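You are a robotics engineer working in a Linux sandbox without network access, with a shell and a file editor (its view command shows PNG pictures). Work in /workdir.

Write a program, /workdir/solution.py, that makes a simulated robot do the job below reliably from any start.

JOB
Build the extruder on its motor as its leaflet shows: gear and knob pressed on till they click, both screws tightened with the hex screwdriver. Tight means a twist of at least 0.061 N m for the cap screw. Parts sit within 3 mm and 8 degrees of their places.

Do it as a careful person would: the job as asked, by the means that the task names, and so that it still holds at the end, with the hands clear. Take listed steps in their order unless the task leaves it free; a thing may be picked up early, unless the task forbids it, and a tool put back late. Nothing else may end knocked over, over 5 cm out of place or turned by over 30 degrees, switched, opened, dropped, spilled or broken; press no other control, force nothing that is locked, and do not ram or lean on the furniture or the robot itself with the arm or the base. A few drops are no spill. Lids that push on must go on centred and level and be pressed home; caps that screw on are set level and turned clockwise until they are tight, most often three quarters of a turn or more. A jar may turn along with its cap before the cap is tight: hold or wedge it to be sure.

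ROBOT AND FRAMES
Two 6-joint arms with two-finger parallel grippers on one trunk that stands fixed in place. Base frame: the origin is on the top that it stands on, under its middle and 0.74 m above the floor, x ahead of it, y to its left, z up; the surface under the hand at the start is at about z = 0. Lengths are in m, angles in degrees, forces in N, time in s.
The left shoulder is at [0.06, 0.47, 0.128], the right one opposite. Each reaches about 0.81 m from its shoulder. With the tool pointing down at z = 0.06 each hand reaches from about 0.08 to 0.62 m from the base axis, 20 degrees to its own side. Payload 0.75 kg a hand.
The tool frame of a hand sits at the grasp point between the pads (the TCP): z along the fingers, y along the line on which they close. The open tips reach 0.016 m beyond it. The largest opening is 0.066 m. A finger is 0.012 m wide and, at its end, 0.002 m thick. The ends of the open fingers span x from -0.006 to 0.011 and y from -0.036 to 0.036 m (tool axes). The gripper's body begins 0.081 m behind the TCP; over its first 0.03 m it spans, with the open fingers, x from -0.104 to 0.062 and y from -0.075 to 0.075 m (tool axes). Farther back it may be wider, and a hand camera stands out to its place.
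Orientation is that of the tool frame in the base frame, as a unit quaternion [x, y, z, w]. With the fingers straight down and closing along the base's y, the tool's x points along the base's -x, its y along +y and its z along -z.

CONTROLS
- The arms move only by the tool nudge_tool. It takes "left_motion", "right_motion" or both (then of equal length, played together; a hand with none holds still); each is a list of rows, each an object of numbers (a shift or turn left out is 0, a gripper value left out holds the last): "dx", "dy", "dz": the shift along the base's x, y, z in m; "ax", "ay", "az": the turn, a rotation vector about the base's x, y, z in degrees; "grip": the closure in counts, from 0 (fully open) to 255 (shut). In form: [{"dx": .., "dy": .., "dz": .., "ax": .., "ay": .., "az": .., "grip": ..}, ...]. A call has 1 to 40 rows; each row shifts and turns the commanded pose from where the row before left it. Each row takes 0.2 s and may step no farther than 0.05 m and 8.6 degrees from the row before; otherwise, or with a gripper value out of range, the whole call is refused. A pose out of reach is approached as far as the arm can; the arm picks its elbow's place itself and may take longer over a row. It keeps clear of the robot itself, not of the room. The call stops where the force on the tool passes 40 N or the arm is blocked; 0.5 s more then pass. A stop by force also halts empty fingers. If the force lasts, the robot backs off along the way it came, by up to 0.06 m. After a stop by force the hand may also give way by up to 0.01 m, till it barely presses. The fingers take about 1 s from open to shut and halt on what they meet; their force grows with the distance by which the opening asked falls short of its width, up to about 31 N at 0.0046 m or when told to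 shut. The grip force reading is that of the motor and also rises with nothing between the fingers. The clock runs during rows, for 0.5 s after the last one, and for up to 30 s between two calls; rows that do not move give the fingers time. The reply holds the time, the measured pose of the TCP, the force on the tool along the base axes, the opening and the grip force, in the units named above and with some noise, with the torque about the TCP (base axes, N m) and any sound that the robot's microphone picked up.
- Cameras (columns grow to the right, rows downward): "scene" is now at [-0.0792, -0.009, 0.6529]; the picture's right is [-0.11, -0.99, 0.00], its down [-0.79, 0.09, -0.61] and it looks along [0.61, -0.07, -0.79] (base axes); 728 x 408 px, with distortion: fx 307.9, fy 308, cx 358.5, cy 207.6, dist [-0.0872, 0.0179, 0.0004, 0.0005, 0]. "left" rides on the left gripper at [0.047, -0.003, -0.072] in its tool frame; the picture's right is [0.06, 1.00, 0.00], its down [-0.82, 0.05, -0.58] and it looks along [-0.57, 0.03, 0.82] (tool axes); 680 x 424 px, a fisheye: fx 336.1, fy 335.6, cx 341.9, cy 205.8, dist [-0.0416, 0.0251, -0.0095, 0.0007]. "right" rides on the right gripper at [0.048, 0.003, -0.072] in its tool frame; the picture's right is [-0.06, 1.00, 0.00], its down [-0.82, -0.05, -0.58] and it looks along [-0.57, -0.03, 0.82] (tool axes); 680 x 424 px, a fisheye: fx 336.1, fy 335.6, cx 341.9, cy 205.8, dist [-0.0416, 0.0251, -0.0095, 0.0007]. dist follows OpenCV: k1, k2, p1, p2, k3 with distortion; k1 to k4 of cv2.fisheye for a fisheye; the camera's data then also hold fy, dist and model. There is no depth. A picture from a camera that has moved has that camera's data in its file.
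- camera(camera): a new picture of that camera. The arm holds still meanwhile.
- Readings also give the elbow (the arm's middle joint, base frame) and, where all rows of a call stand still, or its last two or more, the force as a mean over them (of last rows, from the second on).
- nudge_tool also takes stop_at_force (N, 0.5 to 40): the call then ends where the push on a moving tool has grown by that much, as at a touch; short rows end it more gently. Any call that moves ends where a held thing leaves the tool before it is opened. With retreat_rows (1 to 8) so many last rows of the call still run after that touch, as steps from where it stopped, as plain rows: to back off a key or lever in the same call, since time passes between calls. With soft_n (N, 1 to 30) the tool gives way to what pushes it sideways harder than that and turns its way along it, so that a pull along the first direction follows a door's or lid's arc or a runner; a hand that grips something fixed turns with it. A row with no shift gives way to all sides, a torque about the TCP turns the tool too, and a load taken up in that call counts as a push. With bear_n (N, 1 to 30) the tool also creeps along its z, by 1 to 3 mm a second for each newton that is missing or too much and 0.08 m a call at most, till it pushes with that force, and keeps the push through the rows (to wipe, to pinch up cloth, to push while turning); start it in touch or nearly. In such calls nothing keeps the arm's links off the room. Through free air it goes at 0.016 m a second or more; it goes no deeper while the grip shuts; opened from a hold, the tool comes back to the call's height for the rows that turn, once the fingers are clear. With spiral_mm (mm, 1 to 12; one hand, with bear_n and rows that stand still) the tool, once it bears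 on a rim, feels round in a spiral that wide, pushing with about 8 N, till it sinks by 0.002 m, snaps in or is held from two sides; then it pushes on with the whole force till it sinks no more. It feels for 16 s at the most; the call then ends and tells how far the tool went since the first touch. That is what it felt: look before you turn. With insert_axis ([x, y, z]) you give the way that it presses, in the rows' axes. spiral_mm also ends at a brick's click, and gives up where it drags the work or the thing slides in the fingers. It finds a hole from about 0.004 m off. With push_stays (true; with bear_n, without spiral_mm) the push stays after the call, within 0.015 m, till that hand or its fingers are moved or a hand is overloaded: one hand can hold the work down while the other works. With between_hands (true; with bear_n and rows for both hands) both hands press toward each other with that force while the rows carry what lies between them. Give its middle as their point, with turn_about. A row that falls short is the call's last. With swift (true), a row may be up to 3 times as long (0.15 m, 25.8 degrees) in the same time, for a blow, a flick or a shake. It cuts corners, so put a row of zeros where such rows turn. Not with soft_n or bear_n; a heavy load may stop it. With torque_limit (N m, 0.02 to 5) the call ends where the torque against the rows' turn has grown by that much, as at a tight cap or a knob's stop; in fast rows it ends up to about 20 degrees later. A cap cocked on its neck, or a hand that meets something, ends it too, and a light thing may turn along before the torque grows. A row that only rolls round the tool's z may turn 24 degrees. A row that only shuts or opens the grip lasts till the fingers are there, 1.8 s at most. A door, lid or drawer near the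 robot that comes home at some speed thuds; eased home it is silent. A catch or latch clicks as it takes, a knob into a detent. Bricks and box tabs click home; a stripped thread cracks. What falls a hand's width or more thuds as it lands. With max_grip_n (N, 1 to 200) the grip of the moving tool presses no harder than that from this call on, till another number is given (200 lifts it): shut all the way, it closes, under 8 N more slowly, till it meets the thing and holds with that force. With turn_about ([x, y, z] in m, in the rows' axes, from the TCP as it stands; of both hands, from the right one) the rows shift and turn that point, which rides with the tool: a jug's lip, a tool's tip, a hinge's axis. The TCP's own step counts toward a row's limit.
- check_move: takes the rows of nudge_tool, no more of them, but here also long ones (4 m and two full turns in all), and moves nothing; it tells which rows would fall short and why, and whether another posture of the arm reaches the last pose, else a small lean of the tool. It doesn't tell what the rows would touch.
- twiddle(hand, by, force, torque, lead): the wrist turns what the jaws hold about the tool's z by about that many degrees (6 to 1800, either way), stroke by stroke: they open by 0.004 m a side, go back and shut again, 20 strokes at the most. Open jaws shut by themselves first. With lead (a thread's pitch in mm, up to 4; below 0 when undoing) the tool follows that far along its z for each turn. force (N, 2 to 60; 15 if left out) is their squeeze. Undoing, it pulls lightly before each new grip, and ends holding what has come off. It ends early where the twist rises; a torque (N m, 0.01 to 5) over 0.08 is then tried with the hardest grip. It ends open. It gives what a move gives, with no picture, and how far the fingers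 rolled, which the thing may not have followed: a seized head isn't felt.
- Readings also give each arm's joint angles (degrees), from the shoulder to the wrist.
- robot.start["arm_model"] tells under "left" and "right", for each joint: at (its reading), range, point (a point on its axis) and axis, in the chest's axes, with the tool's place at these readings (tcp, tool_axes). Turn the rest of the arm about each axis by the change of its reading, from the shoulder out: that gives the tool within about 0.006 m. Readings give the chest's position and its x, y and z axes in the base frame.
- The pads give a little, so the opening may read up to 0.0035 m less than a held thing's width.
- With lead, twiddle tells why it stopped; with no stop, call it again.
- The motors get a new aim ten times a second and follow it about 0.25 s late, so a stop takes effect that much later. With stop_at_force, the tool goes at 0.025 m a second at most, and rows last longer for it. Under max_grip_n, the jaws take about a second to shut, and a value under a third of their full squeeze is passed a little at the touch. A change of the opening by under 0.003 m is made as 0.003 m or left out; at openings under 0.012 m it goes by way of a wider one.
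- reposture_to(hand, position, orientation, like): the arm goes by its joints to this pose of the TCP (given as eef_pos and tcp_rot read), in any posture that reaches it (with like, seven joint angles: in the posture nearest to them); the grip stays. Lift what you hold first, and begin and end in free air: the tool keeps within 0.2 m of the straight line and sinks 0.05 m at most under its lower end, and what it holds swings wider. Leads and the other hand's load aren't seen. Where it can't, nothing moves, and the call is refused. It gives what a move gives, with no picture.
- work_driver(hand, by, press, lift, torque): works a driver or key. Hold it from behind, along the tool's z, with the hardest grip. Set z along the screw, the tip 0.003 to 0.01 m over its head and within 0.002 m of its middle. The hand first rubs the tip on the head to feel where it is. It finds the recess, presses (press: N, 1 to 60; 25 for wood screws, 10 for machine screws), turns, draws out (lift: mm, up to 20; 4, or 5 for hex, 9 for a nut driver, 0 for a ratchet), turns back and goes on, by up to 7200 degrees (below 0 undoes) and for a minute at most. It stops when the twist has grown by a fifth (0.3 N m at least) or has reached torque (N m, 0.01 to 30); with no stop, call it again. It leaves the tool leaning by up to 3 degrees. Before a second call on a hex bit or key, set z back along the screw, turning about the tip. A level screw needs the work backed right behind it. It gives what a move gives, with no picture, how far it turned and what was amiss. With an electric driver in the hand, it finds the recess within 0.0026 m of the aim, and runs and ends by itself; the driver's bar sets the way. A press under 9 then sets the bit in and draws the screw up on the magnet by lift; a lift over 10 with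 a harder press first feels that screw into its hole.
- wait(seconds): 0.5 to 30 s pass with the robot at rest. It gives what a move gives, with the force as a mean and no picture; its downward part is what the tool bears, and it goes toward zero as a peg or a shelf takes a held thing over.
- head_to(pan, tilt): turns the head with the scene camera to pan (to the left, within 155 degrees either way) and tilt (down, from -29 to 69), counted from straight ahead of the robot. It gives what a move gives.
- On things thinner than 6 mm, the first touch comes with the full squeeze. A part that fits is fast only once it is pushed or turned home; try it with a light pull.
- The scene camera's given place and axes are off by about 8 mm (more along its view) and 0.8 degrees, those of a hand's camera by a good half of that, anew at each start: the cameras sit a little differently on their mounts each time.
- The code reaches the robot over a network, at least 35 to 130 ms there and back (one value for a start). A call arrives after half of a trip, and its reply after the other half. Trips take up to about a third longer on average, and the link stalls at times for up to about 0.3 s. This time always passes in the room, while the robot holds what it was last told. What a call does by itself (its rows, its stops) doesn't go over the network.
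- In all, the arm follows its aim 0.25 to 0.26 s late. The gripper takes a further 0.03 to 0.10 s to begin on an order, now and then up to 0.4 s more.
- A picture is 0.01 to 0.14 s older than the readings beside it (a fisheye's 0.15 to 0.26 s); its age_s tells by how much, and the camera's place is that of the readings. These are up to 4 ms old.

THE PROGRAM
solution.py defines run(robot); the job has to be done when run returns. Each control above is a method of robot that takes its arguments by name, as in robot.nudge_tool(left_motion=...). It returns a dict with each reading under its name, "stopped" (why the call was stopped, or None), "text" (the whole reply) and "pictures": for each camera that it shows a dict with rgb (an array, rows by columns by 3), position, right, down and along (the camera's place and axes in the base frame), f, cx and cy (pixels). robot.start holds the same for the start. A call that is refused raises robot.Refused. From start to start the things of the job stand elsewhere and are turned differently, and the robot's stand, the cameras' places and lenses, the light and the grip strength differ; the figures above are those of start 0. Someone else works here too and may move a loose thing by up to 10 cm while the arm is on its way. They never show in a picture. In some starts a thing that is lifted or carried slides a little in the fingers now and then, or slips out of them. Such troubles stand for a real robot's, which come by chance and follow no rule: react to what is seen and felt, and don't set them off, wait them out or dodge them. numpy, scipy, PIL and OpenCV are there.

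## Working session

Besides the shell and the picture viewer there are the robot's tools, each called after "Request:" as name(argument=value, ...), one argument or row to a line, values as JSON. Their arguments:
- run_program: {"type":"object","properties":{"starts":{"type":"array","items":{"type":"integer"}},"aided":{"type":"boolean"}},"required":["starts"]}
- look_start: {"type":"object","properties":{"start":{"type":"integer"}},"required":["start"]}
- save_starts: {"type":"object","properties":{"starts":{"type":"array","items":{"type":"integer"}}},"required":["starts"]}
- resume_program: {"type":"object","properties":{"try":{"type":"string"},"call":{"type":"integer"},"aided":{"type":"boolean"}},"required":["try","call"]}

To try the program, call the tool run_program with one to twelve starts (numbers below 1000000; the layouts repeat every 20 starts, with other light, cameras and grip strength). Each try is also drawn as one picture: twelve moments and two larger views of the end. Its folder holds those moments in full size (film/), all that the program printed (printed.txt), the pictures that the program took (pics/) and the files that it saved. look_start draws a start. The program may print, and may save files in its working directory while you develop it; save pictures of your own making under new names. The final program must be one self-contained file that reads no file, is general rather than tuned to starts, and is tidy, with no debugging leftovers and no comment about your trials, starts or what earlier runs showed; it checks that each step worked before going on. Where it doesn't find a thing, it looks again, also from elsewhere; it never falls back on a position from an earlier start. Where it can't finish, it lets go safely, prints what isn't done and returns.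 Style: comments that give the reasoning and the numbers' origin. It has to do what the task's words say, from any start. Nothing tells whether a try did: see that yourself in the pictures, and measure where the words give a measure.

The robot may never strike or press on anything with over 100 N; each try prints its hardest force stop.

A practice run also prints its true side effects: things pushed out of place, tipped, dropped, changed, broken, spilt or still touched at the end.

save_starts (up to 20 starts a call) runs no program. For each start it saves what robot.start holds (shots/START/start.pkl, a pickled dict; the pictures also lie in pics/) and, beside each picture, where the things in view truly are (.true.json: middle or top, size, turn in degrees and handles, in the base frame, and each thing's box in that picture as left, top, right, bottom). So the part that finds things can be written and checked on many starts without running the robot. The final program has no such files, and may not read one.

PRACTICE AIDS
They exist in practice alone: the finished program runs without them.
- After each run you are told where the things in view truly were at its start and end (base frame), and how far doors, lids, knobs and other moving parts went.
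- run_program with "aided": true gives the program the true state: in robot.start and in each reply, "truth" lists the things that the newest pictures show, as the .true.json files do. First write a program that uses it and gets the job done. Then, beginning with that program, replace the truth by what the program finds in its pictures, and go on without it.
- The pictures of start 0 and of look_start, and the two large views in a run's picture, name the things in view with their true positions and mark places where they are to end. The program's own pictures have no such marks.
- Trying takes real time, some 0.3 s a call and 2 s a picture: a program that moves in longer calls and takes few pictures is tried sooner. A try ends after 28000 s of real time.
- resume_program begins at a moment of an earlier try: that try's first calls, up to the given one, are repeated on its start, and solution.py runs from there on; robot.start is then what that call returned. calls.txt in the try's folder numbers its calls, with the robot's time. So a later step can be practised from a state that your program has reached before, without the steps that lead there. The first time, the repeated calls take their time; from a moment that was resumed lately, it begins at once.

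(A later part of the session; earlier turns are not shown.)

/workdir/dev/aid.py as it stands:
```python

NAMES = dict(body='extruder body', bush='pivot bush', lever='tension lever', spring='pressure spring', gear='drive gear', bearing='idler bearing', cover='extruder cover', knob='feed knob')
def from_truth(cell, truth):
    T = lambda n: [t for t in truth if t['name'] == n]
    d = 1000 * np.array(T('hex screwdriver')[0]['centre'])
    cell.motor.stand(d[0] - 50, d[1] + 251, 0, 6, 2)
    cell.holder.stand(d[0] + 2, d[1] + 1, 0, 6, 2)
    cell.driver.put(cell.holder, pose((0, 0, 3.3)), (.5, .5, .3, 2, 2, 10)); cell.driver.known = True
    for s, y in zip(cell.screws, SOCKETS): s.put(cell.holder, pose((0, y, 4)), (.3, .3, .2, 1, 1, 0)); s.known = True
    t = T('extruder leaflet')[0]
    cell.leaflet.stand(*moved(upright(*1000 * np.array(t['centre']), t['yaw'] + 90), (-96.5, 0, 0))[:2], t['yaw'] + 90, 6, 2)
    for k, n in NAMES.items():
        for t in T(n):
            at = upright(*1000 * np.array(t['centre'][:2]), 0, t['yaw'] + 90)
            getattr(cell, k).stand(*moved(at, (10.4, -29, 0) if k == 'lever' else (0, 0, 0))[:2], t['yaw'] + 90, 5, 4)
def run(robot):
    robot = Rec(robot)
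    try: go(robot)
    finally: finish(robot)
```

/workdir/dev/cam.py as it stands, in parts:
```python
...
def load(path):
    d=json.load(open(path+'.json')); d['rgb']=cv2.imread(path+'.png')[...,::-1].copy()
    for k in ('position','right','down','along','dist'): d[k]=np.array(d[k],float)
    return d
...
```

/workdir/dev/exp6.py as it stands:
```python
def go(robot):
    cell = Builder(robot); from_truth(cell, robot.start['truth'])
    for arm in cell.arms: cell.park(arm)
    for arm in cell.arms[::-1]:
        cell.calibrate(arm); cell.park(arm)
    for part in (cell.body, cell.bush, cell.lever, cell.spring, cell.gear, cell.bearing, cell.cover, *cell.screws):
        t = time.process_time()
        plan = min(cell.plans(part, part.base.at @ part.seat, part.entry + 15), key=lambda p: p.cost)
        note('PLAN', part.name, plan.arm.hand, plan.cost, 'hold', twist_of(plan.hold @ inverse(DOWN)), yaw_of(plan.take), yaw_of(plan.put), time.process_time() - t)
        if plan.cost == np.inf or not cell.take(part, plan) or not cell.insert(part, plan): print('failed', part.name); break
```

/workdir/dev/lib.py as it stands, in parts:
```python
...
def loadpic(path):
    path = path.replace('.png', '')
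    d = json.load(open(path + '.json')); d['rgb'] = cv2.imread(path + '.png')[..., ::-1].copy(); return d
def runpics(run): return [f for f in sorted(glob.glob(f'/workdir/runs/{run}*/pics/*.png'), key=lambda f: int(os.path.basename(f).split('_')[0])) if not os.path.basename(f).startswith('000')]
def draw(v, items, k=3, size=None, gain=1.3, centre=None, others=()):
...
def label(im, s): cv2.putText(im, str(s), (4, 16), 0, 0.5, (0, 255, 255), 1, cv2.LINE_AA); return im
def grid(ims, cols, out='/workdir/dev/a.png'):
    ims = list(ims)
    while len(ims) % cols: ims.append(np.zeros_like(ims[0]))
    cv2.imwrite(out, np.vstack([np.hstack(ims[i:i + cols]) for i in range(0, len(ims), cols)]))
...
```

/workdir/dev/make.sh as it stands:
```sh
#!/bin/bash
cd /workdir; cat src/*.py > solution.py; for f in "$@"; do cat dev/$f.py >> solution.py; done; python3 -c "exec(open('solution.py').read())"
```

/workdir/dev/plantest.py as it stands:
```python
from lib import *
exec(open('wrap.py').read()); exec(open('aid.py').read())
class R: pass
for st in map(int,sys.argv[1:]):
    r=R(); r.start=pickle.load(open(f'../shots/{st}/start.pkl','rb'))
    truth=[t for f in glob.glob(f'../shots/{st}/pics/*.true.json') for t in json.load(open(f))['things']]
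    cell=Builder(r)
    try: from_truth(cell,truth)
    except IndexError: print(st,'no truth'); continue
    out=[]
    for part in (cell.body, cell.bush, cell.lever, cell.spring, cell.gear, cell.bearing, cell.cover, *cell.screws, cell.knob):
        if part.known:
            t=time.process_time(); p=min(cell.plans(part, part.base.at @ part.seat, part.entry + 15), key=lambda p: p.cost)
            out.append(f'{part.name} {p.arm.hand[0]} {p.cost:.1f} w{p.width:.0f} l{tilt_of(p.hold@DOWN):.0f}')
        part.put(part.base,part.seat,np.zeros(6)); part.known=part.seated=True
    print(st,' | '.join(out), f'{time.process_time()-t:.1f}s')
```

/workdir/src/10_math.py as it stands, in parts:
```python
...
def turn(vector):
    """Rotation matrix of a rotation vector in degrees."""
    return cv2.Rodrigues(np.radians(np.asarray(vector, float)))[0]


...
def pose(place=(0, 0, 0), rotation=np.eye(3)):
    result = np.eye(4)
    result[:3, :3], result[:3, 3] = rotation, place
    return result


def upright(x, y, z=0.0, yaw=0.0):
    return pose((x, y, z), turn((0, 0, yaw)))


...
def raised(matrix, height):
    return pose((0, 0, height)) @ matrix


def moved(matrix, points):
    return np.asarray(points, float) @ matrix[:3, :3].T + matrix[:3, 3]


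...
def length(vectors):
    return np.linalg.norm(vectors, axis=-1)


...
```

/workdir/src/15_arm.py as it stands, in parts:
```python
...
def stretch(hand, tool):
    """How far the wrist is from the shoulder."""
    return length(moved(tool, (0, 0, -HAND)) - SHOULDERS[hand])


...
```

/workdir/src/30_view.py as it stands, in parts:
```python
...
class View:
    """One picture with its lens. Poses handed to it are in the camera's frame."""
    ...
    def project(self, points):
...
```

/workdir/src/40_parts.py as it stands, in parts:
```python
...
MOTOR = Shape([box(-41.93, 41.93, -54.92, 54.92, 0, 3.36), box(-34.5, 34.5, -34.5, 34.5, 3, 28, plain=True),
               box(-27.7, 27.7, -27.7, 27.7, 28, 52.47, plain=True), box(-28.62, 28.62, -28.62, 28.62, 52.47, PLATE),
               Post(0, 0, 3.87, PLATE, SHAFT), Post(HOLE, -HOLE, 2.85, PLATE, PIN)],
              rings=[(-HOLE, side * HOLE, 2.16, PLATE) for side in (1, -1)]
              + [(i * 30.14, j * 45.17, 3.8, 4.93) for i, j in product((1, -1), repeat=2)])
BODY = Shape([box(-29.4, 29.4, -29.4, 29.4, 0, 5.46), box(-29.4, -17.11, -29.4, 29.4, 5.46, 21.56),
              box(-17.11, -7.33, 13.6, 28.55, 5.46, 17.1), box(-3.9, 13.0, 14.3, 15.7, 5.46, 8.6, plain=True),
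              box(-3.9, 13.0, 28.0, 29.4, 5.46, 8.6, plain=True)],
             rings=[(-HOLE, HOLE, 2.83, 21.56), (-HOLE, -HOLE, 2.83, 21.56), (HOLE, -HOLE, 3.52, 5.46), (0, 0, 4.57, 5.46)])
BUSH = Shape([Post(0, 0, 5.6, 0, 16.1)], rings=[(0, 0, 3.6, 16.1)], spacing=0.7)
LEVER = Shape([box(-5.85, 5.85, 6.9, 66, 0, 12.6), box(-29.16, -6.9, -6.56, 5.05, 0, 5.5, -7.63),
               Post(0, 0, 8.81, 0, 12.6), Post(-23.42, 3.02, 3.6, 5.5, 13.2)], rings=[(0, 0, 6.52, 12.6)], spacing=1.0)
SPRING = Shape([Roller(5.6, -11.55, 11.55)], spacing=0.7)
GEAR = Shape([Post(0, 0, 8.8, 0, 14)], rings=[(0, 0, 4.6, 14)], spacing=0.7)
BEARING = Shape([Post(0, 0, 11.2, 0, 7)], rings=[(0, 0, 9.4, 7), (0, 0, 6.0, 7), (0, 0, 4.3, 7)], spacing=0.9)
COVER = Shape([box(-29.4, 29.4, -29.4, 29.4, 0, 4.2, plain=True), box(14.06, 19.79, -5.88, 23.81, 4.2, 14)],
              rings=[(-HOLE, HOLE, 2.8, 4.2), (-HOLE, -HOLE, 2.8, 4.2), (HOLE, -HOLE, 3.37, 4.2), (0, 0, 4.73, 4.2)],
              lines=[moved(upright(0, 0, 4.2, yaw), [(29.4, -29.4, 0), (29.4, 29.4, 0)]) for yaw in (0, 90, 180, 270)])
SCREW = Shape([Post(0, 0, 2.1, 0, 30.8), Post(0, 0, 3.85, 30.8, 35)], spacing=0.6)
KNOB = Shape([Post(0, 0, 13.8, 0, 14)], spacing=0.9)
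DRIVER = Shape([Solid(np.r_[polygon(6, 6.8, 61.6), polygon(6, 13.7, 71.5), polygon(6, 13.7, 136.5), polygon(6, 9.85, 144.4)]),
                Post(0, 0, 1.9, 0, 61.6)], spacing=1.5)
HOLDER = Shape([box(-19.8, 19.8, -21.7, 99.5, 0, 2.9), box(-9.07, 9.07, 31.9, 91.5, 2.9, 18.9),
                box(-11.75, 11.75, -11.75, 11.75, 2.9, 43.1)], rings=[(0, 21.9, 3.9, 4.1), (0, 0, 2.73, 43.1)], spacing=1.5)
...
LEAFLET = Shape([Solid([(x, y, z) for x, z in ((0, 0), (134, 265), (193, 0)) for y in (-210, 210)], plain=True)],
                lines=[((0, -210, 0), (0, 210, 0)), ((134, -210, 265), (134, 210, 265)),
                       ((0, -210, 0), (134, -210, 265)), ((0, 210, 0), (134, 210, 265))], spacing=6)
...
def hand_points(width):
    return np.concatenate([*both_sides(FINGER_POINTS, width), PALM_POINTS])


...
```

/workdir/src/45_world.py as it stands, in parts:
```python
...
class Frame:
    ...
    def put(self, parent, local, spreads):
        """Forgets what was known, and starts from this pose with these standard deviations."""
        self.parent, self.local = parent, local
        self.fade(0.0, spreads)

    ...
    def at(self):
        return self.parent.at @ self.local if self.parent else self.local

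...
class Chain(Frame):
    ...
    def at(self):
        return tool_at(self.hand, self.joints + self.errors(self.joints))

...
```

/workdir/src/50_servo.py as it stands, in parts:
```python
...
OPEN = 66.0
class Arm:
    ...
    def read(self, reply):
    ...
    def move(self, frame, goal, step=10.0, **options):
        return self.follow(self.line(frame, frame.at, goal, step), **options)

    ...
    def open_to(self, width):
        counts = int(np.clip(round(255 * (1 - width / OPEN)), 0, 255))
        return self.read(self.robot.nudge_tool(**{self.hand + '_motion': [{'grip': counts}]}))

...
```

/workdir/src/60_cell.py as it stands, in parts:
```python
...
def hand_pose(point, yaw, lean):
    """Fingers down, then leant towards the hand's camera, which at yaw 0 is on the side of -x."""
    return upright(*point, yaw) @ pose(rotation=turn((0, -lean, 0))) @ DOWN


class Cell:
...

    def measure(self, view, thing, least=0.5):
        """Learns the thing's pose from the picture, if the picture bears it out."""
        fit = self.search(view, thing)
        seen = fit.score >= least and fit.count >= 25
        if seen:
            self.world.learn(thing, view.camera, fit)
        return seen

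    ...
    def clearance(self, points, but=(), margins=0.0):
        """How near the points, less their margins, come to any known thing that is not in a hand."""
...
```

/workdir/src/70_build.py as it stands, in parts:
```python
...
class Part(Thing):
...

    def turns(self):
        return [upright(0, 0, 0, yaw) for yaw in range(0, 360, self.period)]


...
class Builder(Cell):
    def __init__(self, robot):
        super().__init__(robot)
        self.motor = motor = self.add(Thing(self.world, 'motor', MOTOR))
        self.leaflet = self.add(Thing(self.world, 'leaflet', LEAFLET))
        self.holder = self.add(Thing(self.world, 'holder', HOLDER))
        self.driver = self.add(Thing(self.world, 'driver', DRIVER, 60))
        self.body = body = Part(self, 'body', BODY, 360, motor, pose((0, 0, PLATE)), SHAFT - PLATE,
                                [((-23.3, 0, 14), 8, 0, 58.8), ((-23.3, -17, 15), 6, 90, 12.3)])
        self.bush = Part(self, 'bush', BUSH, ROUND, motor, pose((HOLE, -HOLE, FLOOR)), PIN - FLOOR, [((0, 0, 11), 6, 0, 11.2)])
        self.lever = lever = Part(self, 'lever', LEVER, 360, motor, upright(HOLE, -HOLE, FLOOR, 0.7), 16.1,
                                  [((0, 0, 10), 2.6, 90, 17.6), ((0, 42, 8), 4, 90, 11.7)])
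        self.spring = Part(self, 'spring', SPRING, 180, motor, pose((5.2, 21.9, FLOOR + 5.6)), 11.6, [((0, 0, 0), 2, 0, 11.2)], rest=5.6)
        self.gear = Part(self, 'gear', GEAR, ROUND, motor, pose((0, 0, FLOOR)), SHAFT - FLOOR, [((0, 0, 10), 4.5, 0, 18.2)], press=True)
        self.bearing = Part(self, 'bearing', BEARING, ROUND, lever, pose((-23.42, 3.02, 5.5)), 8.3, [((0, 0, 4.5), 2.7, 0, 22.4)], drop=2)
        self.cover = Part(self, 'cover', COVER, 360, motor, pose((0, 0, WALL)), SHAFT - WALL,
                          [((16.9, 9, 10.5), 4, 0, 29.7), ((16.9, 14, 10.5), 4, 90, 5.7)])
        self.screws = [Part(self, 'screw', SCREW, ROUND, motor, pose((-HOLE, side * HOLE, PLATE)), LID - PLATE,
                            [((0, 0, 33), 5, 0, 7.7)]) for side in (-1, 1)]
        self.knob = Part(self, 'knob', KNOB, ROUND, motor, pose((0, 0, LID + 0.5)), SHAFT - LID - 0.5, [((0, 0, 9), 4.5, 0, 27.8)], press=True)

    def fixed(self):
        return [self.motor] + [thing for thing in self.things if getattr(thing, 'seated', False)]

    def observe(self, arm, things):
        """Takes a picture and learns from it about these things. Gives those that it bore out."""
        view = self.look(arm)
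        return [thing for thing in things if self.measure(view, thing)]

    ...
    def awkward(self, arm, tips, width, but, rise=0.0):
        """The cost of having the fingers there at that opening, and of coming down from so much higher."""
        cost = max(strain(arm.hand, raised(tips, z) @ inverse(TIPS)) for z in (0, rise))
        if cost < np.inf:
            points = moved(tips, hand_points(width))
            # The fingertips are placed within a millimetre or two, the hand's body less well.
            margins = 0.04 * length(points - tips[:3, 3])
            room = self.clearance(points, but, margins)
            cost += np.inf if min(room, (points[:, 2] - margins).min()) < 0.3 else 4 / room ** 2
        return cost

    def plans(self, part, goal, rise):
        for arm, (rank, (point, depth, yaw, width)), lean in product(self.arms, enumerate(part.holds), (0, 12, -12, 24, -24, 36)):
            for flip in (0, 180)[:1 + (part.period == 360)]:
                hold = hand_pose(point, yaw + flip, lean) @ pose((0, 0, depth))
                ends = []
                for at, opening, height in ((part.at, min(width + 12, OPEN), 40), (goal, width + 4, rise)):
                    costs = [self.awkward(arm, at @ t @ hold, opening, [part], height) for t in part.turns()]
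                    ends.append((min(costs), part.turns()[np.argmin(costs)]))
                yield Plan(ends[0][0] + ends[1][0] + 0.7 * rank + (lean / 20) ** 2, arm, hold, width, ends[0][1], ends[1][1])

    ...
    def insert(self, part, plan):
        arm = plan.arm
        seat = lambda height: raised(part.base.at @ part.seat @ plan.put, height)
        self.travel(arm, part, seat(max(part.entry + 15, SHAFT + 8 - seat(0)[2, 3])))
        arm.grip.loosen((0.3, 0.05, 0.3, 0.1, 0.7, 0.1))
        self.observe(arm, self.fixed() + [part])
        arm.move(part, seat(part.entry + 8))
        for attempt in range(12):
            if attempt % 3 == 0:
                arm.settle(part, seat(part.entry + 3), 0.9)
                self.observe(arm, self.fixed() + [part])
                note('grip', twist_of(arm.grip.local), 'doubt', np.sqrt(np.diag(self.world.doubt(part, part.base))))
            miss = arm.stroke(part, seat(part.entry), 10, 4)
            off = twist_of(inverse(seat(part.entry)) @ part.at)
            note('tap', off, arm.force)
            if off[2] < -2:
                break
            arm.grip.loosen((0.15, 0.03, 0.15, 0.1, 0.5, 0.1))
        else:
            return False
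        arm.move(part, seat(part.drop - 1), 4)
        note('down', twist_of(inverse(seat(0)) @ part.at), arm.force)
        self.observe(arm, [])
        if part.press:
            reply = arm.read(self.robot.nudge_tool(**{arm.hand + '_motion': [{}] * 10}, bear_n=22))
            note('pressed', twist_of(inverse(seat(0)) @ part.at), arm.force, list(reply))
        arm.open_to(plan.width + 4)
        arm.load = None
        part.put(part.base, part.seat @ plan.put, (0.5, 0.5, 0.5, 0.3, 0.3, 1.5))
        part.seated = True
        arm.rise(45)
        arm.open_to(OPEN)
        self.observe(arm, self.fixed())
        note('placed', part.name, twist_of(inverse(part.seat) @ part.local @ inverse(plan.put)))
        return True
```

```bash
cd /workdir/dev && cat > cleartest.py <<'E'
from lib import *
exec(open('wrap.py').read()); exec(open('aid.py').read())
class R: pass
st=0
r=R(); r.start=pickle.load(open(f'../shots/{st}/start.pkl','rb'))
truth=[t for f in glob.glob(f'../shots/{st}/pics/*.true.json') for t in json.load(open(f))['things']]
cell=Builder(r); from_truth(cell,truth)
def room(tips,w,part):
    P=moved(tips,hand_points(w)); m=0.04*length(P-tips[:3,3]); return min(cell.clearance(P,[part],m),9.9)
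for part in (cell.body, cell.bush, cell.lever, cell.spring, cell.gear, cell.bearing, cell.cover, *cell.screws, cell.knob):
    point,depth,yaw,w=part.holds[0]; goal=part.base.at@part.seat
    if part.name=='spring':
        for z in (0,1,2): print('spring z',z,[round(room(raised(goal,z)@pose(rotation=turn((-roll,0,0)))@hand_pose(point,y,0)@pose((0,0,depth)),w+3,part),1) for y in (0,180) for roll in (0,6,12,18,24)])
    if part.name in('gear','bearing'):
        for z in (0,2,4):
          for lean in (0,20): print(part.name,z,lean,' '.join('%4.1f'%room(raised(goal,z)@t@hand_pose(point,yaw,lean)@pose((0,0,depth)),w+3,part) for t in part.turns()))
    if part.name=='screw':
        for lean in (0,12,24,36,48,-24,-36,-48): print(part.name,'pick',lean,' '.join('%4.0f'%room(part.at@t@hand_pose(point,yaw,lean)@pose((0,0,depth)),w+10,part) for t in part.turns()))
        for lean in (0,36): print(part.name,'put',lean,' '.join('%4.0f'%room(goal@t@hand_pose(point,yaw,lean)@pose((0,0,depth)),w+3,part) for t in part.turns()))
    part.put(part.base,part.seat,np.zeros(6)); part.known=part.seated=True
E
python3 cleartest.py
```

```text
spring z 0 [np.float64(-2.3), np.float64(-0.6), np.float64(-0.8), np.float64(-1.0), np.float64(-0.8), np.float64(-2.3), np.float64(-0.6), np.float64(-0.8), np.float64(-1.0), np.float64(-0.8)]
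spring z 1 [np.float64(-2.0), np.float64(0.2), np.float64(-0.5), np.float64(-1.0), np.float64(-1.1), np.float64(-1.9), np.float64(0.2), np.float64(-0.5), np.float64(-1.0), np.float64(-1.1)]
spring z 2 [np.float64(-2.0), np.float64(0.4), np.float64(0.4), np.float64(-0.4), np.float64(-1.1), np.float64(-1.9), np.float64(0.4), np.float64(0.4), np.float64(-0.4), np.float64(-1.1)]
gear 0 0  0.0 -0.3  0.3 -0.2 -1.3 -1.2  0.1 -1.6 -2.1 -1.3  0.6  0.7 -0.7 -0.6 -0.2 -1.3 -2.1 -1.6  0.1 -1.2 -1.3 -0.2 -0.2  0.7
gear 0 20 -0.5 -0.5 -1.7 -2.4 -2.4 -2.4 -1.2 -1.2 -1.4 -0.8 -1.6 -0.4  0.0  0.4  0.1 -0.7 -1.4 -1.3 -1.2 -2.4 -2.4 -2.4 -1.1  0.2
gear 2 0  0.7  0.9  0.6 -0.2 -0.2 -0.2  0.1 -0.2 -0.4 -0.2  0.6  0.9  0.1  0.6 -0.2 -0.2 -0.4 -0.2  0.1 -0.2 -0.2 -0.2 -0.2  0.9
gear 2 20 -0.1 -0.2 -0.4 -1.0 -1.9 -1.5 -0.4  0.3  0.2  0.6 -0.0  0.4  0.6  0.7  1.1 -0.3 -0.4  0.3 -0.4 -1.5 -1.9 -1.0 -0.4  1.5
gear 4 0  0.7  0.9  0.9  0.5  0.2  0.3  1.5 -0.0 -0.4  0.4  1.7  1.7  0.3  0.6  0.9  0.4 -0.4 -0.0  1.5  0.3  0.2  1.2  1.6  1.7
gear 4 20  0.9  0.7  0.4 -0.9 -0.9 -0.9  0.1  0.6  0.4  1.3  0.5  0.9  0.7  1.5  1.2  0.7  0.4  0.5  0.1 -0.9 -0.9 -0.9  1.0  2.1
bearing 0 0 -4.7 -4.3 -4.3 -3.2 -2.9 -1.8 -1.8 -2.7 -2.2 -3.5 -4.3 -4.3 -4.8 -4.3 -4.3 -1.3 -2.7 -2.0 -1.8 -2.9 -1.6 -1.3 -4.3 -4.3
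bearing 0 20 -4.3 -4.5 -3.8 -3.0 -3.3 -3.3 -1.9 -2.9 -2.4 -1.0 -3.9 -4.2 -4.4 -5.2 -4.6 -4.5 -3.0 -1.9 -2.1 -3.3 -3.3 -4.3 -4.5 -5.1
bearing 2 0 -4.7 -4.1 -4.1 -2.5 -1.5 -1.4 -0.9 -1.5 -1.5 -2.5 -4.2 -4.2 -4.8 -4.2 -3.3 -1.1 -1.5 -1.5 -0.9 -1.4 -1.4 -0.9 -3.5 -4.2
bearing 2 20 -4.3 -4.3 -3.3 -1.3 -2.1 -1.9 -1.7 -2.6 -1.6 -0.9 -3.3 -4.0 -4.0 -4.4 -4.6 -4.5 -2.6 -1.8 -1.3 -2.0 -2.0 -4.3 -4.4 -4.4
bearing 4 0 -4.7 -4.1 -4.1 -2.0 -1.3 -0.5 -0.5 -1.3 -0.4 -2.3 -4.2 -4.2 -4.8 -4.2 -3.3 -0.3 -1.3 -0.5 -0.5 -1.3 -0.2 -0.4 -3.3 -4.2
bearing 4 20 -4.3 -4.3 -1.8 -0.9 -1.9 -1.9 -1.0 -1.4 -0.6 -0.9 -1.8 -3.9 -4.0 -4.3 -4.6 -4.5 -1.4 -1.0 -0.7 -1.9 -1.9 -4.3 -4.3 -4.0
screw pick 0  -12  -11   -5   10   -1    2    5    2   -1   10   -5  -11  -12  -14  -10    4   -5  -10  -16  -10   -5    4  -10  -14
screw pick 12  -11  -15  -11   -9   -5  -15  -16  -15   -5   -9  -11  -15  -11  -12    6   10   -4   -8   -8   -8   -4   10    6  -12
screw pick 24  -11  -11  -11   -9  -11  -15  -13  -15  -11   -9  -11  -11  -11    7    8   10   10   10   10   10   10   10   10    7
screw pick 36    6  -13  -10  -11  -10  -14  -14  -14  -10  -11  -10  -13   -5  -12  -13   -5   -6    2   10   10   10   10   10   10
screw pick 48   10    4  -10  -12  -10  -16  -14  -16  -10  -12  -10   -9  -19  -41  -37  -30  -22   -7   -5   -4   -3    7   10   10
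screw pick -24   -5  -31  -30  -27   -4    8   -3   -1   -1   10   10   10   -5  -14  -11  -12  -10  -16  -11  -16  -10  -12  -11  -14
screw pick -36   -5  -36  -49  -43  -19   -1  -11  -11  -10    5   10   10   10   -8  -12  -10  -10  -12  -11  -12  -10  -10  -12   -9
screw pick -48  -26  -44  -58  -58  -33  -11  -11  -18  -18    2   10   10   10    9   -8  -12  -10  -13  -12  -13  -10  -12   -8  -10
screw put 0    2    2    2    2    2    2    2    2    2    2    2    2    2    2    2    2    2    2    2    2    2    2    2    2
screw put 36   -0   -0   -0   -0   -0   -0   -0   -0   -0   -0   -0   -0   -0   -0   -0   -0   -0   -0   -0   -0   -0   -0   -0   -0
screw pick 0  -13  -12  -11  -11  -13  -14  -14  -14  -13  -11  -11  -12  -13  -13  -11  -13  -12  -11   -9  -11  -12  -13  -11  -13
screw pick 12  -12  -11  -10  -14  -14  -11  -13  -11  -14  -14  -10  -11  -12  -11   -8  -12   -8  -14  -13  -14   -8  -12   -8  -11
screw pick 24  -12  -12   -9  -14  -13  -12  -10  -12  -13  -14   -9  -12  -12   -2   -3   -5   -1   -1   -1   -1   -1   -5   -3   -2
screw pick 36    1   -4  -11  -15  -13  -14  -14  -14  -13  -15  -11   -4    1   -4   -3    1    9    8   10   10   10    8    5    5
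screw pick 48    7   -1   -7  -13  -14  -12  -11  -12  -14  -13   -7   -1   -3  -24  -34  -32   -4   -5    9   10   10   10   10   10
screw pick -24   -6   -1  -19  -20   -6    5    7    5    0   -1   -2   -1   -6  -13  -11  -15  -11  -13  -15  -13  -11  -15  -11  -13
screw pick -36   -2  -12  -39  -36  -21    4   -2   -2    7   10   10    6    2   -2   -8  -14  -13  -13  -11  -13  -13  -14   -8   -2
screw pick -48   -4  -25  -42  -47  -35   -8   -7   -5    1   10   10   10    9    3   -7  -13  -14  -13  -15  -13  -14  -13   -7    3
screw put 0    2    2    2    2    2    2    2    2    2    2    2    2    2    2    2    2    2    2    2    2    2    2    2    2
screw put 36   -0   -0   -0   -0   -0   -0   -0   -0   -0   -0   -0   -0   -0   -0   -0   -0   -0   -0   -0   -0   -0   -0   -0   -0
```

```bash
cd /workdir && python3 - <<'E'
s=open('src/70_build.py').read()
s=s.replace('''    def turns(self):
        return [upright(0, 0, 0, yaw) for yaw in range(0, 360, self.period)]
''','''    def turns(self, seated=False):
        """The turns that leave it looking the same. The spring may also go in rolled about its own axis."""
        rolls = (0, -8, -14) if seated and self.shape is SPRING else (0,)
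        return [pose(rotation=turn((roll, 0, 0))) @ upright(0, 0, 0, yaw) for roll in rolls for yaw in range(0, 360, self.period)]
''')
s=s.replace('''                for at, opening, height in ((part.at, min(width + 12, OPEN), 40), (goal, width + 4, rise)):
                    costs = [self.awkward(arm, at @ t @ hold, opening, [part], height) for t in part.turns()]
                    ends.append((min(costs), part.turns()[np.argmin(costs)]))
''','''                for at, opening, height, turns in ((part.at, min(width + 12, OPEN), 40, part.turns()), (goal, width + 3, rise, part.turns(True))):
                    costs = [self.awkward(arm, at @ t @ hold, opening, [part], height) for t in turns]
                    ends.append((min(costs), turns[np.argmin(costs)]))
''')
s=s.replace("cost += np.inf if min(room, (points[:, 2] - margins).min()) < 0.3 else 4 / room ** 2","cost += np.inf if room < -0.5 or (points[:, 2] - margins).min() < 0.5 else 6 / (room + 1) ** 2")
s=s.replace("[((0, 0, 0), 2, 0, 11.2)], rest=5.6)","[((0, 0, 0), 2, 0, 11.2)], rest=5.6, drop=2.5)")
s=s.replace("[((0, 0, 10), 4.5, 0, 18.2)]","[((0, 0, 11), 2.7, 0, 18.2)]")
s=s.replace("[((0, 0, 4.5), 2.7, 0, 22.4)], drop=2)","[((0, 0, 5), 2.3, 0, 22.4)], drop=4.5)")
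s=s.replace("[((0, 0, 33), 5, 0, 7.7)])","[((0, 0, 33), 4.5, 0, 7.7)], drop=3)")
s=s.replace("arm.open_to(plan.width + 4)","arm.open_to(plan.width + 3)")
s=s.replace("arm.move(part, seat(part.drop - 1), 4)","arm.move(part, seat(part.drop or -1), 4)")
open('src/70_build.py','w').write(s)
for f in ('dev/exp6.py','dev/plantest.py'):
    s=open(f).read().replace("part.base.at @ part.seat,","raised(part.base.at @ part.seat, part.drop),"); open(f,'w').write(s)
E
cd dev && time python3 plantest.py 0 1 2 3 4 6 9 14; cd ..; dev/make.sh wrap aid exp6
```

```text
0 body l 3.5 w59 l24 | bush r 0.3 w11 l0 | lever r 0.4 w18 l0 | spring r 1.6 w11 l0 | gear r 1.4 w18 l12 | bearing r 3.9 w22 l12 | cover r 1.2 w30 l12 | screw r 0.2 w8 l0 | screw r 2.0 w8 l24 | knob r 0.6 w28 l0 0.4s
1 body r inf w59 l0 | bush r 0.3 w11 l0 | lever l 4.2 w12 l24 | spring r 8.3 w11 l24 | gear r 3.0 w18 l24 | bearing r 3.9 w22 l12 | cover r 0.4 w30 l0 | screw r 0.2 w8 l0 | screw r 2.1 w8 l24 | knob r 0.2 w28 l0 0.4s
2 body r 0.8 w59 l0 | bush l 1.9 w11 l24 | lever r 0.5 w18 l0 | spring r inf w11 l0 | gear l 2.0 w18 l12 | bearing r 3.9 w22 l12 | cover l 1.7 w30 l12 | screw r 0.2 w8 l0 | screw r 2.2 w8 l24 | knob r 0.9 w28 l12 0.4s
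3 body l 0.8 w59 l0 | bush r 2.2 w11 l12 | lever l 0.3 w18 l0 | spring l 1.3 w11 l0 | gear l 1.3 w18 l12 | bearing r 11.6 w22 l12 | cover l 0.1 w30 l0 | screw r 1.3 w8 l12 | screw r 3.0 w8 l24 | knob l 2.2 w28 l24 0.4s
4 body l 0.8 w59 l0 | bush r 0.2 w11 l0 | lever l 1.9 w18 l12 | spring r 1.7 w11 l0 | gear r 1.4 w18 l12 | bearing r 3.9 w22 l12 | cover l 1.0 w30 l12 | screw r 0.2 w8 l0 | screw r 2.1 w8 l24 | knob r 0.2 w28 l0 0.4s
6 body l 0.2 w59 l0 | bush r 0.5 w11 l0 | lever l 1.2 w18 l0 | spring l 1.6 w11 l0 | gear l 1.6 w18 l12 | bearing r 3.9 w22 l12 | cover l 0.2 w30 l0 | screw r 0.2 w8 l0 | screw r 2.2 w8 l24 | knob l 0.3 w28 l0 0.6s
9 body l 0.4 w59 l0 | bush l 0.4 w11 l0 | lever l 1.2 w18 l12 | spring l 7.7 w11 l24 | gear r 5.4 w18 l24 | bearing l 9.5 w22 l12 | cover l 0.1 w30 l0 | screw r 1.3 w8 l12 | screw r 3.0 w8 l24 | knob l 0.2 w28 l0 0.5s
14 body r 0.5 w59 l0 | bush r 0.2 w11 l0 | lever r 1.1 w18 l12 | spring r 1.3 w11 l0 | gear r 1.4 w18 l12 | bearing r 3.9 w22 l12 | cover l 3.7 w6 l24 | screw r 0.2 w8 l0 | screw r 1.9 w8 l24 | knob r 0.2 w28 l0 0.4s
real	0m23.717s
user	0m23.845s
sys	0m0.060s
```

Request:
run_program(
  starts=[0,14],
  aided=true,
)

```text
start 0: the program ran to its end; ended at 128 s after 74 calls; force stops 0; side effects: none; picture: runs/012_start0/film.png
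truly, at the start (base frame, m): extruder body middle [0.194, 0.198, 0.011], turned 122.0 degrees; pivot bush middle [0.176, -0.125, 0.008], turned -98.0 degrees; tension lever middle [0.178, -0.06, 0.007], turned 172.0 degrees; idler bearing middle [0.347, -0.175, 0.004], turned 35.0 degrees; extruder cover middle [0.258, 0.056, 0.007], turned -93.0 degrees; pressure spring middle [0.293, -0.184, 0.005], turned 12.0 degrees; cap screw middle [0.345, -0.25, 0.022], turned 90.0 degrees; cap screw middle [0.345, -0.284, 0.022], turned 90.0 degrees; drive gear middle [0.194, 0.001, 0.007], turned -158.0 degrees; feed knob middle [0.307, -0.401, 0.007], turned 174.0 degrees; hex screwdriver middle [0.343, -0.331, 0.076], turned -90.0 degrees; extruder leaflet middle [0.508, 0.002, 0.133], turned -94.0 degrees; spent cartridge middle [0.292, 0.286, 0.028], turned -78.0 degrees; spring rest middle [0.245, -0.32, 0.003], turned -90.0 degrees; fan hood middle [0.39, 0.38, 0.02], turned -96.0 degrees; new cartridge middle [0.261, 0.383, 0.028], turned -155.0 degrees
truly, at the end (base frame, m): extruder body middle [0.29, -0.079, 0.071], turned -90.0 degrees; pivot bush middle [0.176, -0.125, 0.008], turned -98.0 degrees; tension lever middle [0.178, -0.06, 0.007], turned 172.0 degrees; idler bearing middle [0.347, -0.175, 0.004], turned 35.0 degrees; extruder cover middle [0.258, 0.056, 0.007], turned -93.0 degrees; pressure spring middle [0.293, -0.184, 0.005], turned 12.0 degrees; cap screw middle [0.345, -0.25, 0.022], turned 90.0 degrees; cap screw middle [0.345, -0.284, 0.022], turned 90.0 degrees; drive gear middle [0.194, 0.001, 0.007], turned -158.0 degrees; feed knob middle [0.307, -0.401, 0.007], turned 174.0 degrees; spring rest middle [0.245, -0.32, 0.003],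 turned -90.0 degrees; hex screwdriver middle [0.343, -0.331, 0.076], turned -90.0 degrees; new cartridge middle [0.261, 0.383, 0.028], turned -155.0 degrees; spent cartridge middle [0.292, 0.286, 0.028], turned -78.0 degrees; fan hood middle [0.39, 0.38, 0.02], turned -96.0 degrees; extruder leaflet middle [0.508, 0.002, 0.133], turned -94.0 degrees
failed bush

start 14: the program ran to its end; ended at 116 s after 71 calls; force stops 0; side effects: none; picture: runs/012_start14/film.png
truly, at the start (base frame, m): extruder body middle [0.111, -0.047, 0.011], turned 175.0 degrees; pivot bush middle [0.168, -0.043, 0.008], turned -167.0 degrees; tension lever middle [0.366, 0.018, 0.007], turned -56.0 degrees; idler bearing middle [0.399, -0.238, 0.004], turned 71.0 degrees; extruder cover middle [0.3, 0.117, 0.007], turned -80.0 degrees; pressure spring middle [0.416, -0.114, 0.005], turned 3.0 degrees; cap screw middle [0.345, -0.3, 0.022], turned 90.0 degrees; cap screw middle [0.345, -0.334, 0.022], turned 90.0 degrees; drive gear middle [0.271, -0.252, 0.007], turned 74.0 degrees; feed knob middle [0.112, -0.281, 0.007], turned -35.0 degrees; hex screwdriver middle [0.343, -0.381, 0.076], turned -90.0 degrees; spent cartridge middle [0.292, 0.235, 0.028], turned -78.0 degrees; extruder leaflet middle [0.567, -0.076, 0.133], turned -90.0 degrees; spring rest middle [0.245, -0.37, 0.003], turned -90.0 degrees; fan hood middle [0.39, 0.33, 0.02], turned -96.0 degrees; new cartridge middle [0.261, 0.333, 0.028], turned -155.0 degrees
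truly, at the end (base frame, m): extruder body middle [0.29, -0.13, 0.071], turned -90.0 degrees; pivot bush middle [0.168, -0.043, 0.008], turned -167.0 degrees; tension lever middle [0.366, 0.018, 0.007], turned -56.0 degrees; idler bearing middle [0.399, -0.238, 0.004], turned 71.0 degrees; extruder cover middle [0.3, 0.117, 0.007], turned -80.0 degrees; pressure spring middle [0.416, -0.114, 0.005], turned 3.0 degrees; cap screw middle [0.345, -0.3, 0.022], turned 90.0 degrees; cap screw middle [0.345, -0.334, 0.022], turned 90.0 degrees; drive gear middle [0.271, -0.252, 0.007], turned 74.0 degrees; feed knob middle [0.112, -0.281, 0.007], turned -35.0 degrees; new cartridge middle [0.261, 0.333, 0.028], turned -155.0 degrees; spent cartridge middle [0.292, 0.235, 0.028], turned -78.0 degrees; filter tub middle [0.28, 0.49, 0.033], turned -90.0 degrees; spring rest middle [0.245, -0.37, 0.003], turned -90.0 degrees; fan hood middle [0.39, 0.33, 0.02], turned -96.0 degrees; hex screwdriver middle [0.343, -0.381, 0.076], turned -90.0 degrees
failed bush
```

```bash
cd /workdir && sed -n '/PLAN/,$p' runs/012_start0/log.txt | cut -c1-150; sed -n '/PLAN/,$p' runs/012_start14/log.txt | cut -c1-150
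cat > dev/show.py <<'E'
from lib import *
exec(open('/workdir/dev/wrap.py').read().split('_search')[0])
SH=dict(motor=MOTOR,body=BODY,bush=BUSH,lever=LEVER,spring=SPRING,gear=GEAR,bearing=BEARING,cover=COVER,screw=SCREW,knob=KNOB,driver=DRIVER,holder=HOLDER,leaflet=LEAFLET)
def shots(run):
    log,S=pickle.load(open(f'/workdir/runs/{run}/log.pkl','rb')); return runpics(run),S
def view_of(P,s):
    v=View(loadpic(P[s['pic']-1])); v.free=np.unpackbits(s['free'])[:v.free.size].reshape(v.free.shape); return v
if __name__=='__main__':
    P,S=shots(sys.argv[1]); ims=[]
    for a in sys.argv[2:]:
        n,name,k=(a.split(':')+['',''])[:3]; k=int(k or 2); ss=[s for s in S if s['pic']==int(n)]
        if not ss: ims.append(label(draw(View(loadpic(P[int(n)-1])),[],k=k,size=360//k,centre=(340,170)),a)); continue
        last={s['name']:s for s in ss}; v=view_of(P,ss[0]); m=[s for s in last.values() if s['name']==name] or ss[-1:]
        c=v.project(moved(m[0]['fit'],SH[m[0]['name']].middle))
        ims.append(label(draw(v,[(SH[s['name']],s['fit']) for s in m+[s for s in last.values() if s is not m[0]]],k=k,size=360//k,centre=np.clip(c,0,v.size)),f"{n} {m[0]['name']} {m[0]['score']:.2f}"))
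    grid(ims,min(len(ims),3))
E
```

```text
[ 28 t50 p8] PLAN body left 3.40 hold [-20.05  -0.     6.69 -37.42   0.   176.07] 0.00 0.00 0.07
[ 32 t55 p9]    see body 0.76 322 [-1.72  0.2  -0.   -0.05  0.03 -0.06]
[ 36 t60 p10]    see body 0.74 324 [-0.03 -0.06 -0.08  0.02 -0.06  0.1 ]
[ 37 t63 p10] take miss [ 0.51  0.23  0.01 -0.27 -0.01 -0.32]
[ 39 t64 p11]    see body 0.73 306 [-0.08  0.44 -0.06 -0.03  0.08 -0.1 ]
[ 40 t66 p11] took body [ 0.66  0.14  0.24 -0.25 -0.05 -0.39] width 57.80
[ 43 t68 p12]    see body 0.70 267 [ 0.04 -0.    0.01 -0.04  0.06 -0.02]
[ 43 t68 p12] held [-0.04 -0.02 -0.01 -0.    0.07  0.01] 57.80
[ 47 t82 p13]    see motor 0.00 0 [-0.  0.  0.  0.  0.  0.]
[ 47 t82 p13]    see body 0.75 266 [-0.96  0.12 -2.52 -0.07  4.78  0.3 ]
[ 55 t95 p14]    see motor 0.00 0 [ 0. -0.  0. -0.  0.  0.]
[ 55 t95 p14]    see body 0.75 267 [ 0.02  0.01 -0.39 -0.04  0.26  0.07]
[ 55 t95 p14] grip [-0.59 -0.03  0.48  0.   -4.67 -0.12] doubt [1.1  0.85 0.99 0.32 0.3  0.23]
[ 56 t97 p14] tap [-0.65  0.4  -6.39  0.3   0.27 -0.21] [ 0.6 -5.7  1.5]
[ 57 t100 p14] down [ 0.11 -0.02  0.59  0.02  0.02 -0.05] [-0.4 -3.7  5.7]
[ 64 t106 p16]    see motor 0.75 364 [-0.24  0.53  0.1  -0.16  0.09 -0.01]
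[ 64 t106 p16]    see body 0.77 288 [-0.02  0.02  0.79  0.05 -0.06 -0.35]
[ 64 t106 p16] placed body [ 0.03  0.02  0.27  0.05 -0.03 -0.37]
[ 64 t106 p16] PLAN bush right 0.27 hold [0. 0. 5. 0. 0. 0.] 90.00 60.00 0.44
[ 69 t121 p17]    see bush 0.50 149 [-2.02 -0.28 -0.22  0.08 -0.05 -0.01]
[ 74 t128 p18]    see bush 0.42 148 [ 0.2  -0.58 -0.36  0.1   0.06 -0.  ]
[ 28 t52 p8] PLAN body right 0.53 hold [-23.3   0.    6.    0.    0.  180. ] 0.00 0.00 0.06
[ 32 t58 p9]    see body 0.76 263 [ 5.48 -0.37 -0.65  0.01  0.   -0.24]
[ 36 t63 p10]    see body 0.72 270 [ 0.12  0.27  0.04  0.07 -0.04  0.12]
[ 37 t66 p10] take miss [0.5  0.9  2.12 0.11 0.36 0.22]
[ 38 t69 p10] take miss [-1.05  0.99 -0.08 -0.   -0.21 -0.27]
[ 40 t70 p11]    see body 0.66 228 [ 0.01 -0.01 -0.03  0.11 -0.05  0.11]
[ 41 t72 p11] took body [-0.96  0.97  0.23 -0.02 -0.15 -0.21] width 57.80
[ 44 t75 p12]    see body 0.62 198 [ 0.09 -0.12  0.09  0.17 -0.13  0.29]
[ 44 t75 p12] held [ 0.12  0.02 -0.13  0.11 -0.17 -0.27] 57.80
[ 47 t82 p13]    see motor 0.00 0 [0. 0. 0. 0. 0. 0.]
[ 47 t82 p13]    see body 0.68 199 [-0.03  0.12 -0.14 -0.22 -1.26  0.11]
[ 52 t88 p14]    see motor 0.00 0 [0. 0. 0. 0. 0. 0.]
[ 52 t88 p14]    see body 0.66 199 [ 0.05  0.08 -0.12 -0.09 -0.37  0.11]
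[ 52 t88 p14] grip [ 0.03 -0.04  0.46 -0.15  1.33 -0.42] doubt [0.73 0.72 0.5  0.32 0.37 0.22]
[ 53 t91 p14] tap [ 0.99  0.49 -3.79 -0.08  0.08 -0.51] [ 0.  -1.   2.8]
[ 54 t94 p14] down [ 0.86  0.42  1.76  0.01  0.04 -0.39] [-0.2 -0.3  6.5]
[ 61 t100 p16]    see motor 0.79 137 [ 0.58 -0.07  0.45 -0.03  0.02 -0.01]
[ 61 t100 p16]    see body 0.73 240 [ 0.13  0.26  0.62 -0.23 -0.16 -0.21]
[ 61 t100 p16] placed body [ 0.08  0.21  0.27 -0.11 -0.09 -0.24]
[ 61 t100 p16] PLAN bush right 0.24 hold [0. 0. 5. 0. 0. 0.] 180.00 45.00 0.45
[ 65 t107 p17]    see bush 0.52 147 [ 5.28 -0.29 -0.02  0.06 -0.04 -0.02]
[ 71 t116 p18]    see bush 0.37 148 [-0.32 -0.55 -0.34  0.06 -0.01  0.01]
```

```bash
cd /workdir/dev && python3 show.py 012_start0 13:body:1 14:body:1 16:body:2 17:bush:6 18:bush:5 15::1
```

```text
(no output)
```

View /workdir/dev/a.png

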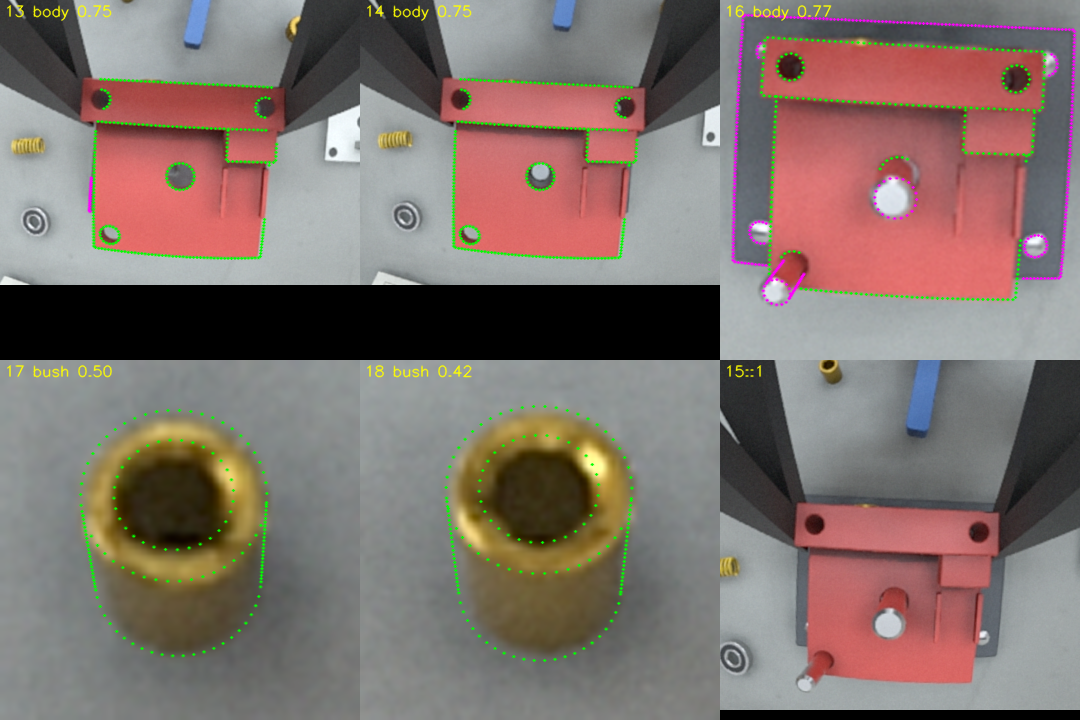

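```bash
cd /workdir && python3 - <<'E'
s=open('src/70_build.py').read()
s=s.replace('''        self.observe(arm, self.fixed() + [part])
        arm.move(part, seat(part.entry + 8))
''','''        if self.motor not in self.observe(arm, self.fixed() + [part]):
            # A broad part hides the motor, which is then seen past its side.
            aside = min((pose(side * arm.tips.at[:3, 1]) @ part.at for side in (60, -60)),
                        key=lambda at: stretch(arm.hand, at @ plan.hold))
            arm.move(part, aside)
            self.observe(arm, self.fixed() + [part])
            arm.move(part, seat(part.entry + 15))
        arm.move(part, seat(part.entry + 8))
''')
open('src/70_build.py','w').write(s)
s=open('src/60_cell.py').read()
s=s.replace("least=0.5","least=0.3")
open('src/60_cell.py','w').write(s)
E
dev/make.sh wrap aid exp6
cat > dev/lg.sh <<'E'
#!/bin/bash
# compact log: no per-fit lines
grep -v '  see \|fingers' /workdir/runs/$1/log.txt | sed 's/  */ /g; s/\[ /[/g' | cut -c1-${2:-150}
E
chmod +x dev/lg.sh
```

```text
(no output)
```

Request:
run_program(
  starts=[0,14],
  aided=true,
)

```text
start 0: the program ran to its end; ended at 506 s after 342 calls; force stops 0; side effects: ex screw2 is still touched; picture: runs/013_start0/film.png
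truly, at the start (base frame, m): extruder body middle [0.194, 0.198, 0.011], turned 122.0 degrees; pivot bush middle [0.176, -0.125, 0.008], turned -98.0 degrees; tension lever middle [0.178, -0.06, 0.007], turned 172.0 degrees; idler bearing middle [0.347, -0.175, 0.004], turned 35.0 degrees; extruder cover middle [0.258, 0.056, 0.007], turned -93.0 degrees; pressure spring middle [0.293, -0.184, 0.005], turned 12.0 degrees; cap screw middle [0.345, -0.25, 0.022], turned 90.0 degrees; cap screw middle [0.345, -0.284, 0.022], turned 90.0 degrees; drive gear middle [0.194, 0.001, 0.007], turned -158.0 degrees; feed knob middle [0.307, -0.401, 0.007], turned 174.0 degrees; hex screwdriver middle [0.343, -0.331, 0.076], turned -90.0 degrees; extruder leaflet middle [0.508, 0.002, 0.133], turned -94.0 degrees; spent cartridge middle [0.292, 0.286, 0.028], turned -78.0 degrees; spring rest middle [0.245, -0.32, 0.003], turned -90.0 degrees; fan hood middle [0.39, 0.38, 0.02], turned -96.0 degrees; new cartridge middle [0.261, 0.383, 0.028], turned -155.0 degrees
truly, at the end (base frame, m): extruder body middle [0.29, -0.079, 0.071], turned -90.0 degrees; pivot bush middle [0.314, -0.104, 0.074], turned -89.0 degrees; tension lever middle [0.304, -0.075, 0.073], turned -90.0 degrees; idler bearing middle [0.291, -0.101, 0.076], turned 85.0 degrees; extruder cover middle [0.291, -0.079, 0.089], turned -93.0 degrees; pressure spring middle [0.294, -0.058, 0.071], turned 89.0 degrees; cap screw middle [0.27, -0.147, 0.006], turned 0.0 degrees; cap screw middle [0.345, -0.282, 0.053], turned 90.0 degrees; drive gear middle [0.29, -0.08, 0.074], turned 165.0 degrees; feed knob middle [0.307, -0.401, 0.007], turned 174.0 degrees; hex screwdriver middle [0.343, -0.331, 0.076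], turned -90.0 degrees; spring rest middle [0.245, -0.32, 0.003], turned -90.0 degrees; new cartridge middle [0.261, 0.383, 0.028], turned -155.0 degrees; spent cartridge middle [0.292, 0.286, 0.028], turned -78.0 degrees; extruder leaflet middle [0.508, 0.002, 0.133], turned -94.0 degrees; fan hood middle [0.39, 0.38, 0.02], turned -96.0 degrees
failed screw

start 14: the program ran to its end; ended at 526 s after 349 calls; force stops 0; side effects: ex screw2 is still touched; picture: runs/013_start14/film.png
truly, at the start (base frame, m): extruder body middle [0.111, -0.047, 0.011], turned 175.0 degrees; pivot bush middle [0.168, -0.043, 0.008], turned -167.0 degrees; tension lever middle [0.366, 0.018, 0.007], turned -56.0 degrees; idler bearing middle [0.399, -0.238, 0.004], turned 71.0 degrees; extruder cover middle [0.3, 0.117, 0.007], turned -80.0 degrees; pressure spring middle [0.416, -0.114, 0.005], turned 3.0 degrees; cap screw middle [0.345, -0.3, 0.022], turned 90.0 degrees; cap screw middle [0.345, -0.334, 0.022], turned 90.0 degrees; drive gear middle [0.271, -0.252, 0.007], turned 74.0 degrees; feed knob middle [0.112, -0.281, 0.007], turned -35.0 degrees; hex screwdriver middle [0.343, -0.381, 0.076], turned -90.0 degrees; spent cartridge middle [0.292, 0.235, 0.028], turned -78.0 degrees; extruder leaflet middle [0.567, -0.076, 0.133], turned -90.0 degrees; spring rest middle [0.245, -0.37, 0.003], turned -90.0 degrees; fan hood middle [0.39, 0.33, 0.02], turned -96.0 degrees; new cartridge middle [0.261, 0.333, 0.028], turned -155.0 degrees
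truly, at the end (base frame, m): extruder body middle [0.29, -0.129, 0.071], turned -90.0 degrees; tension lever middle [0.303, -0.124, 0.073], turned -90.0 degrees; extruder cover middle [0.291, -0.13, 0.089], turned -91.0 degrees; pressure spring middle [0.295, -0.109, 0.072], turned -91.0 degrees; cap screw middle [0.266, -0.154, 0.077], turned 105.0 degrees; cap screw middle [0.345, -0.333, 0.053], turned 90.0 degrees; feed knob middle [0.112, -0.281, 0.007], turned -35.0 degrees; hex screwdriver middle [0.343, -0.381, 0.076], turned -90.0 degrees; spring rest middle [0.245, -0.37, 0.003], turned -90.0 degrees; new cartridge middle [0.261, 0.333, 0.028], turned -155.0 degrees; spent cartridge middle [0.292, 0.235, 0.028], turned -78.0 degrees; extruder leaflet middle [0.567, -0.076, 0.133], turned -90.0 degrees; filter tub middle [0.28, 0.49, 0.033], turned -90.0 degrees; fan hood middle [0.39, 0.33, 0.02], turned -96.0 degrees; fume filter leaflet middle [0.559, 0.49, 0.133], turned -90.0 degrees
failed screw
```

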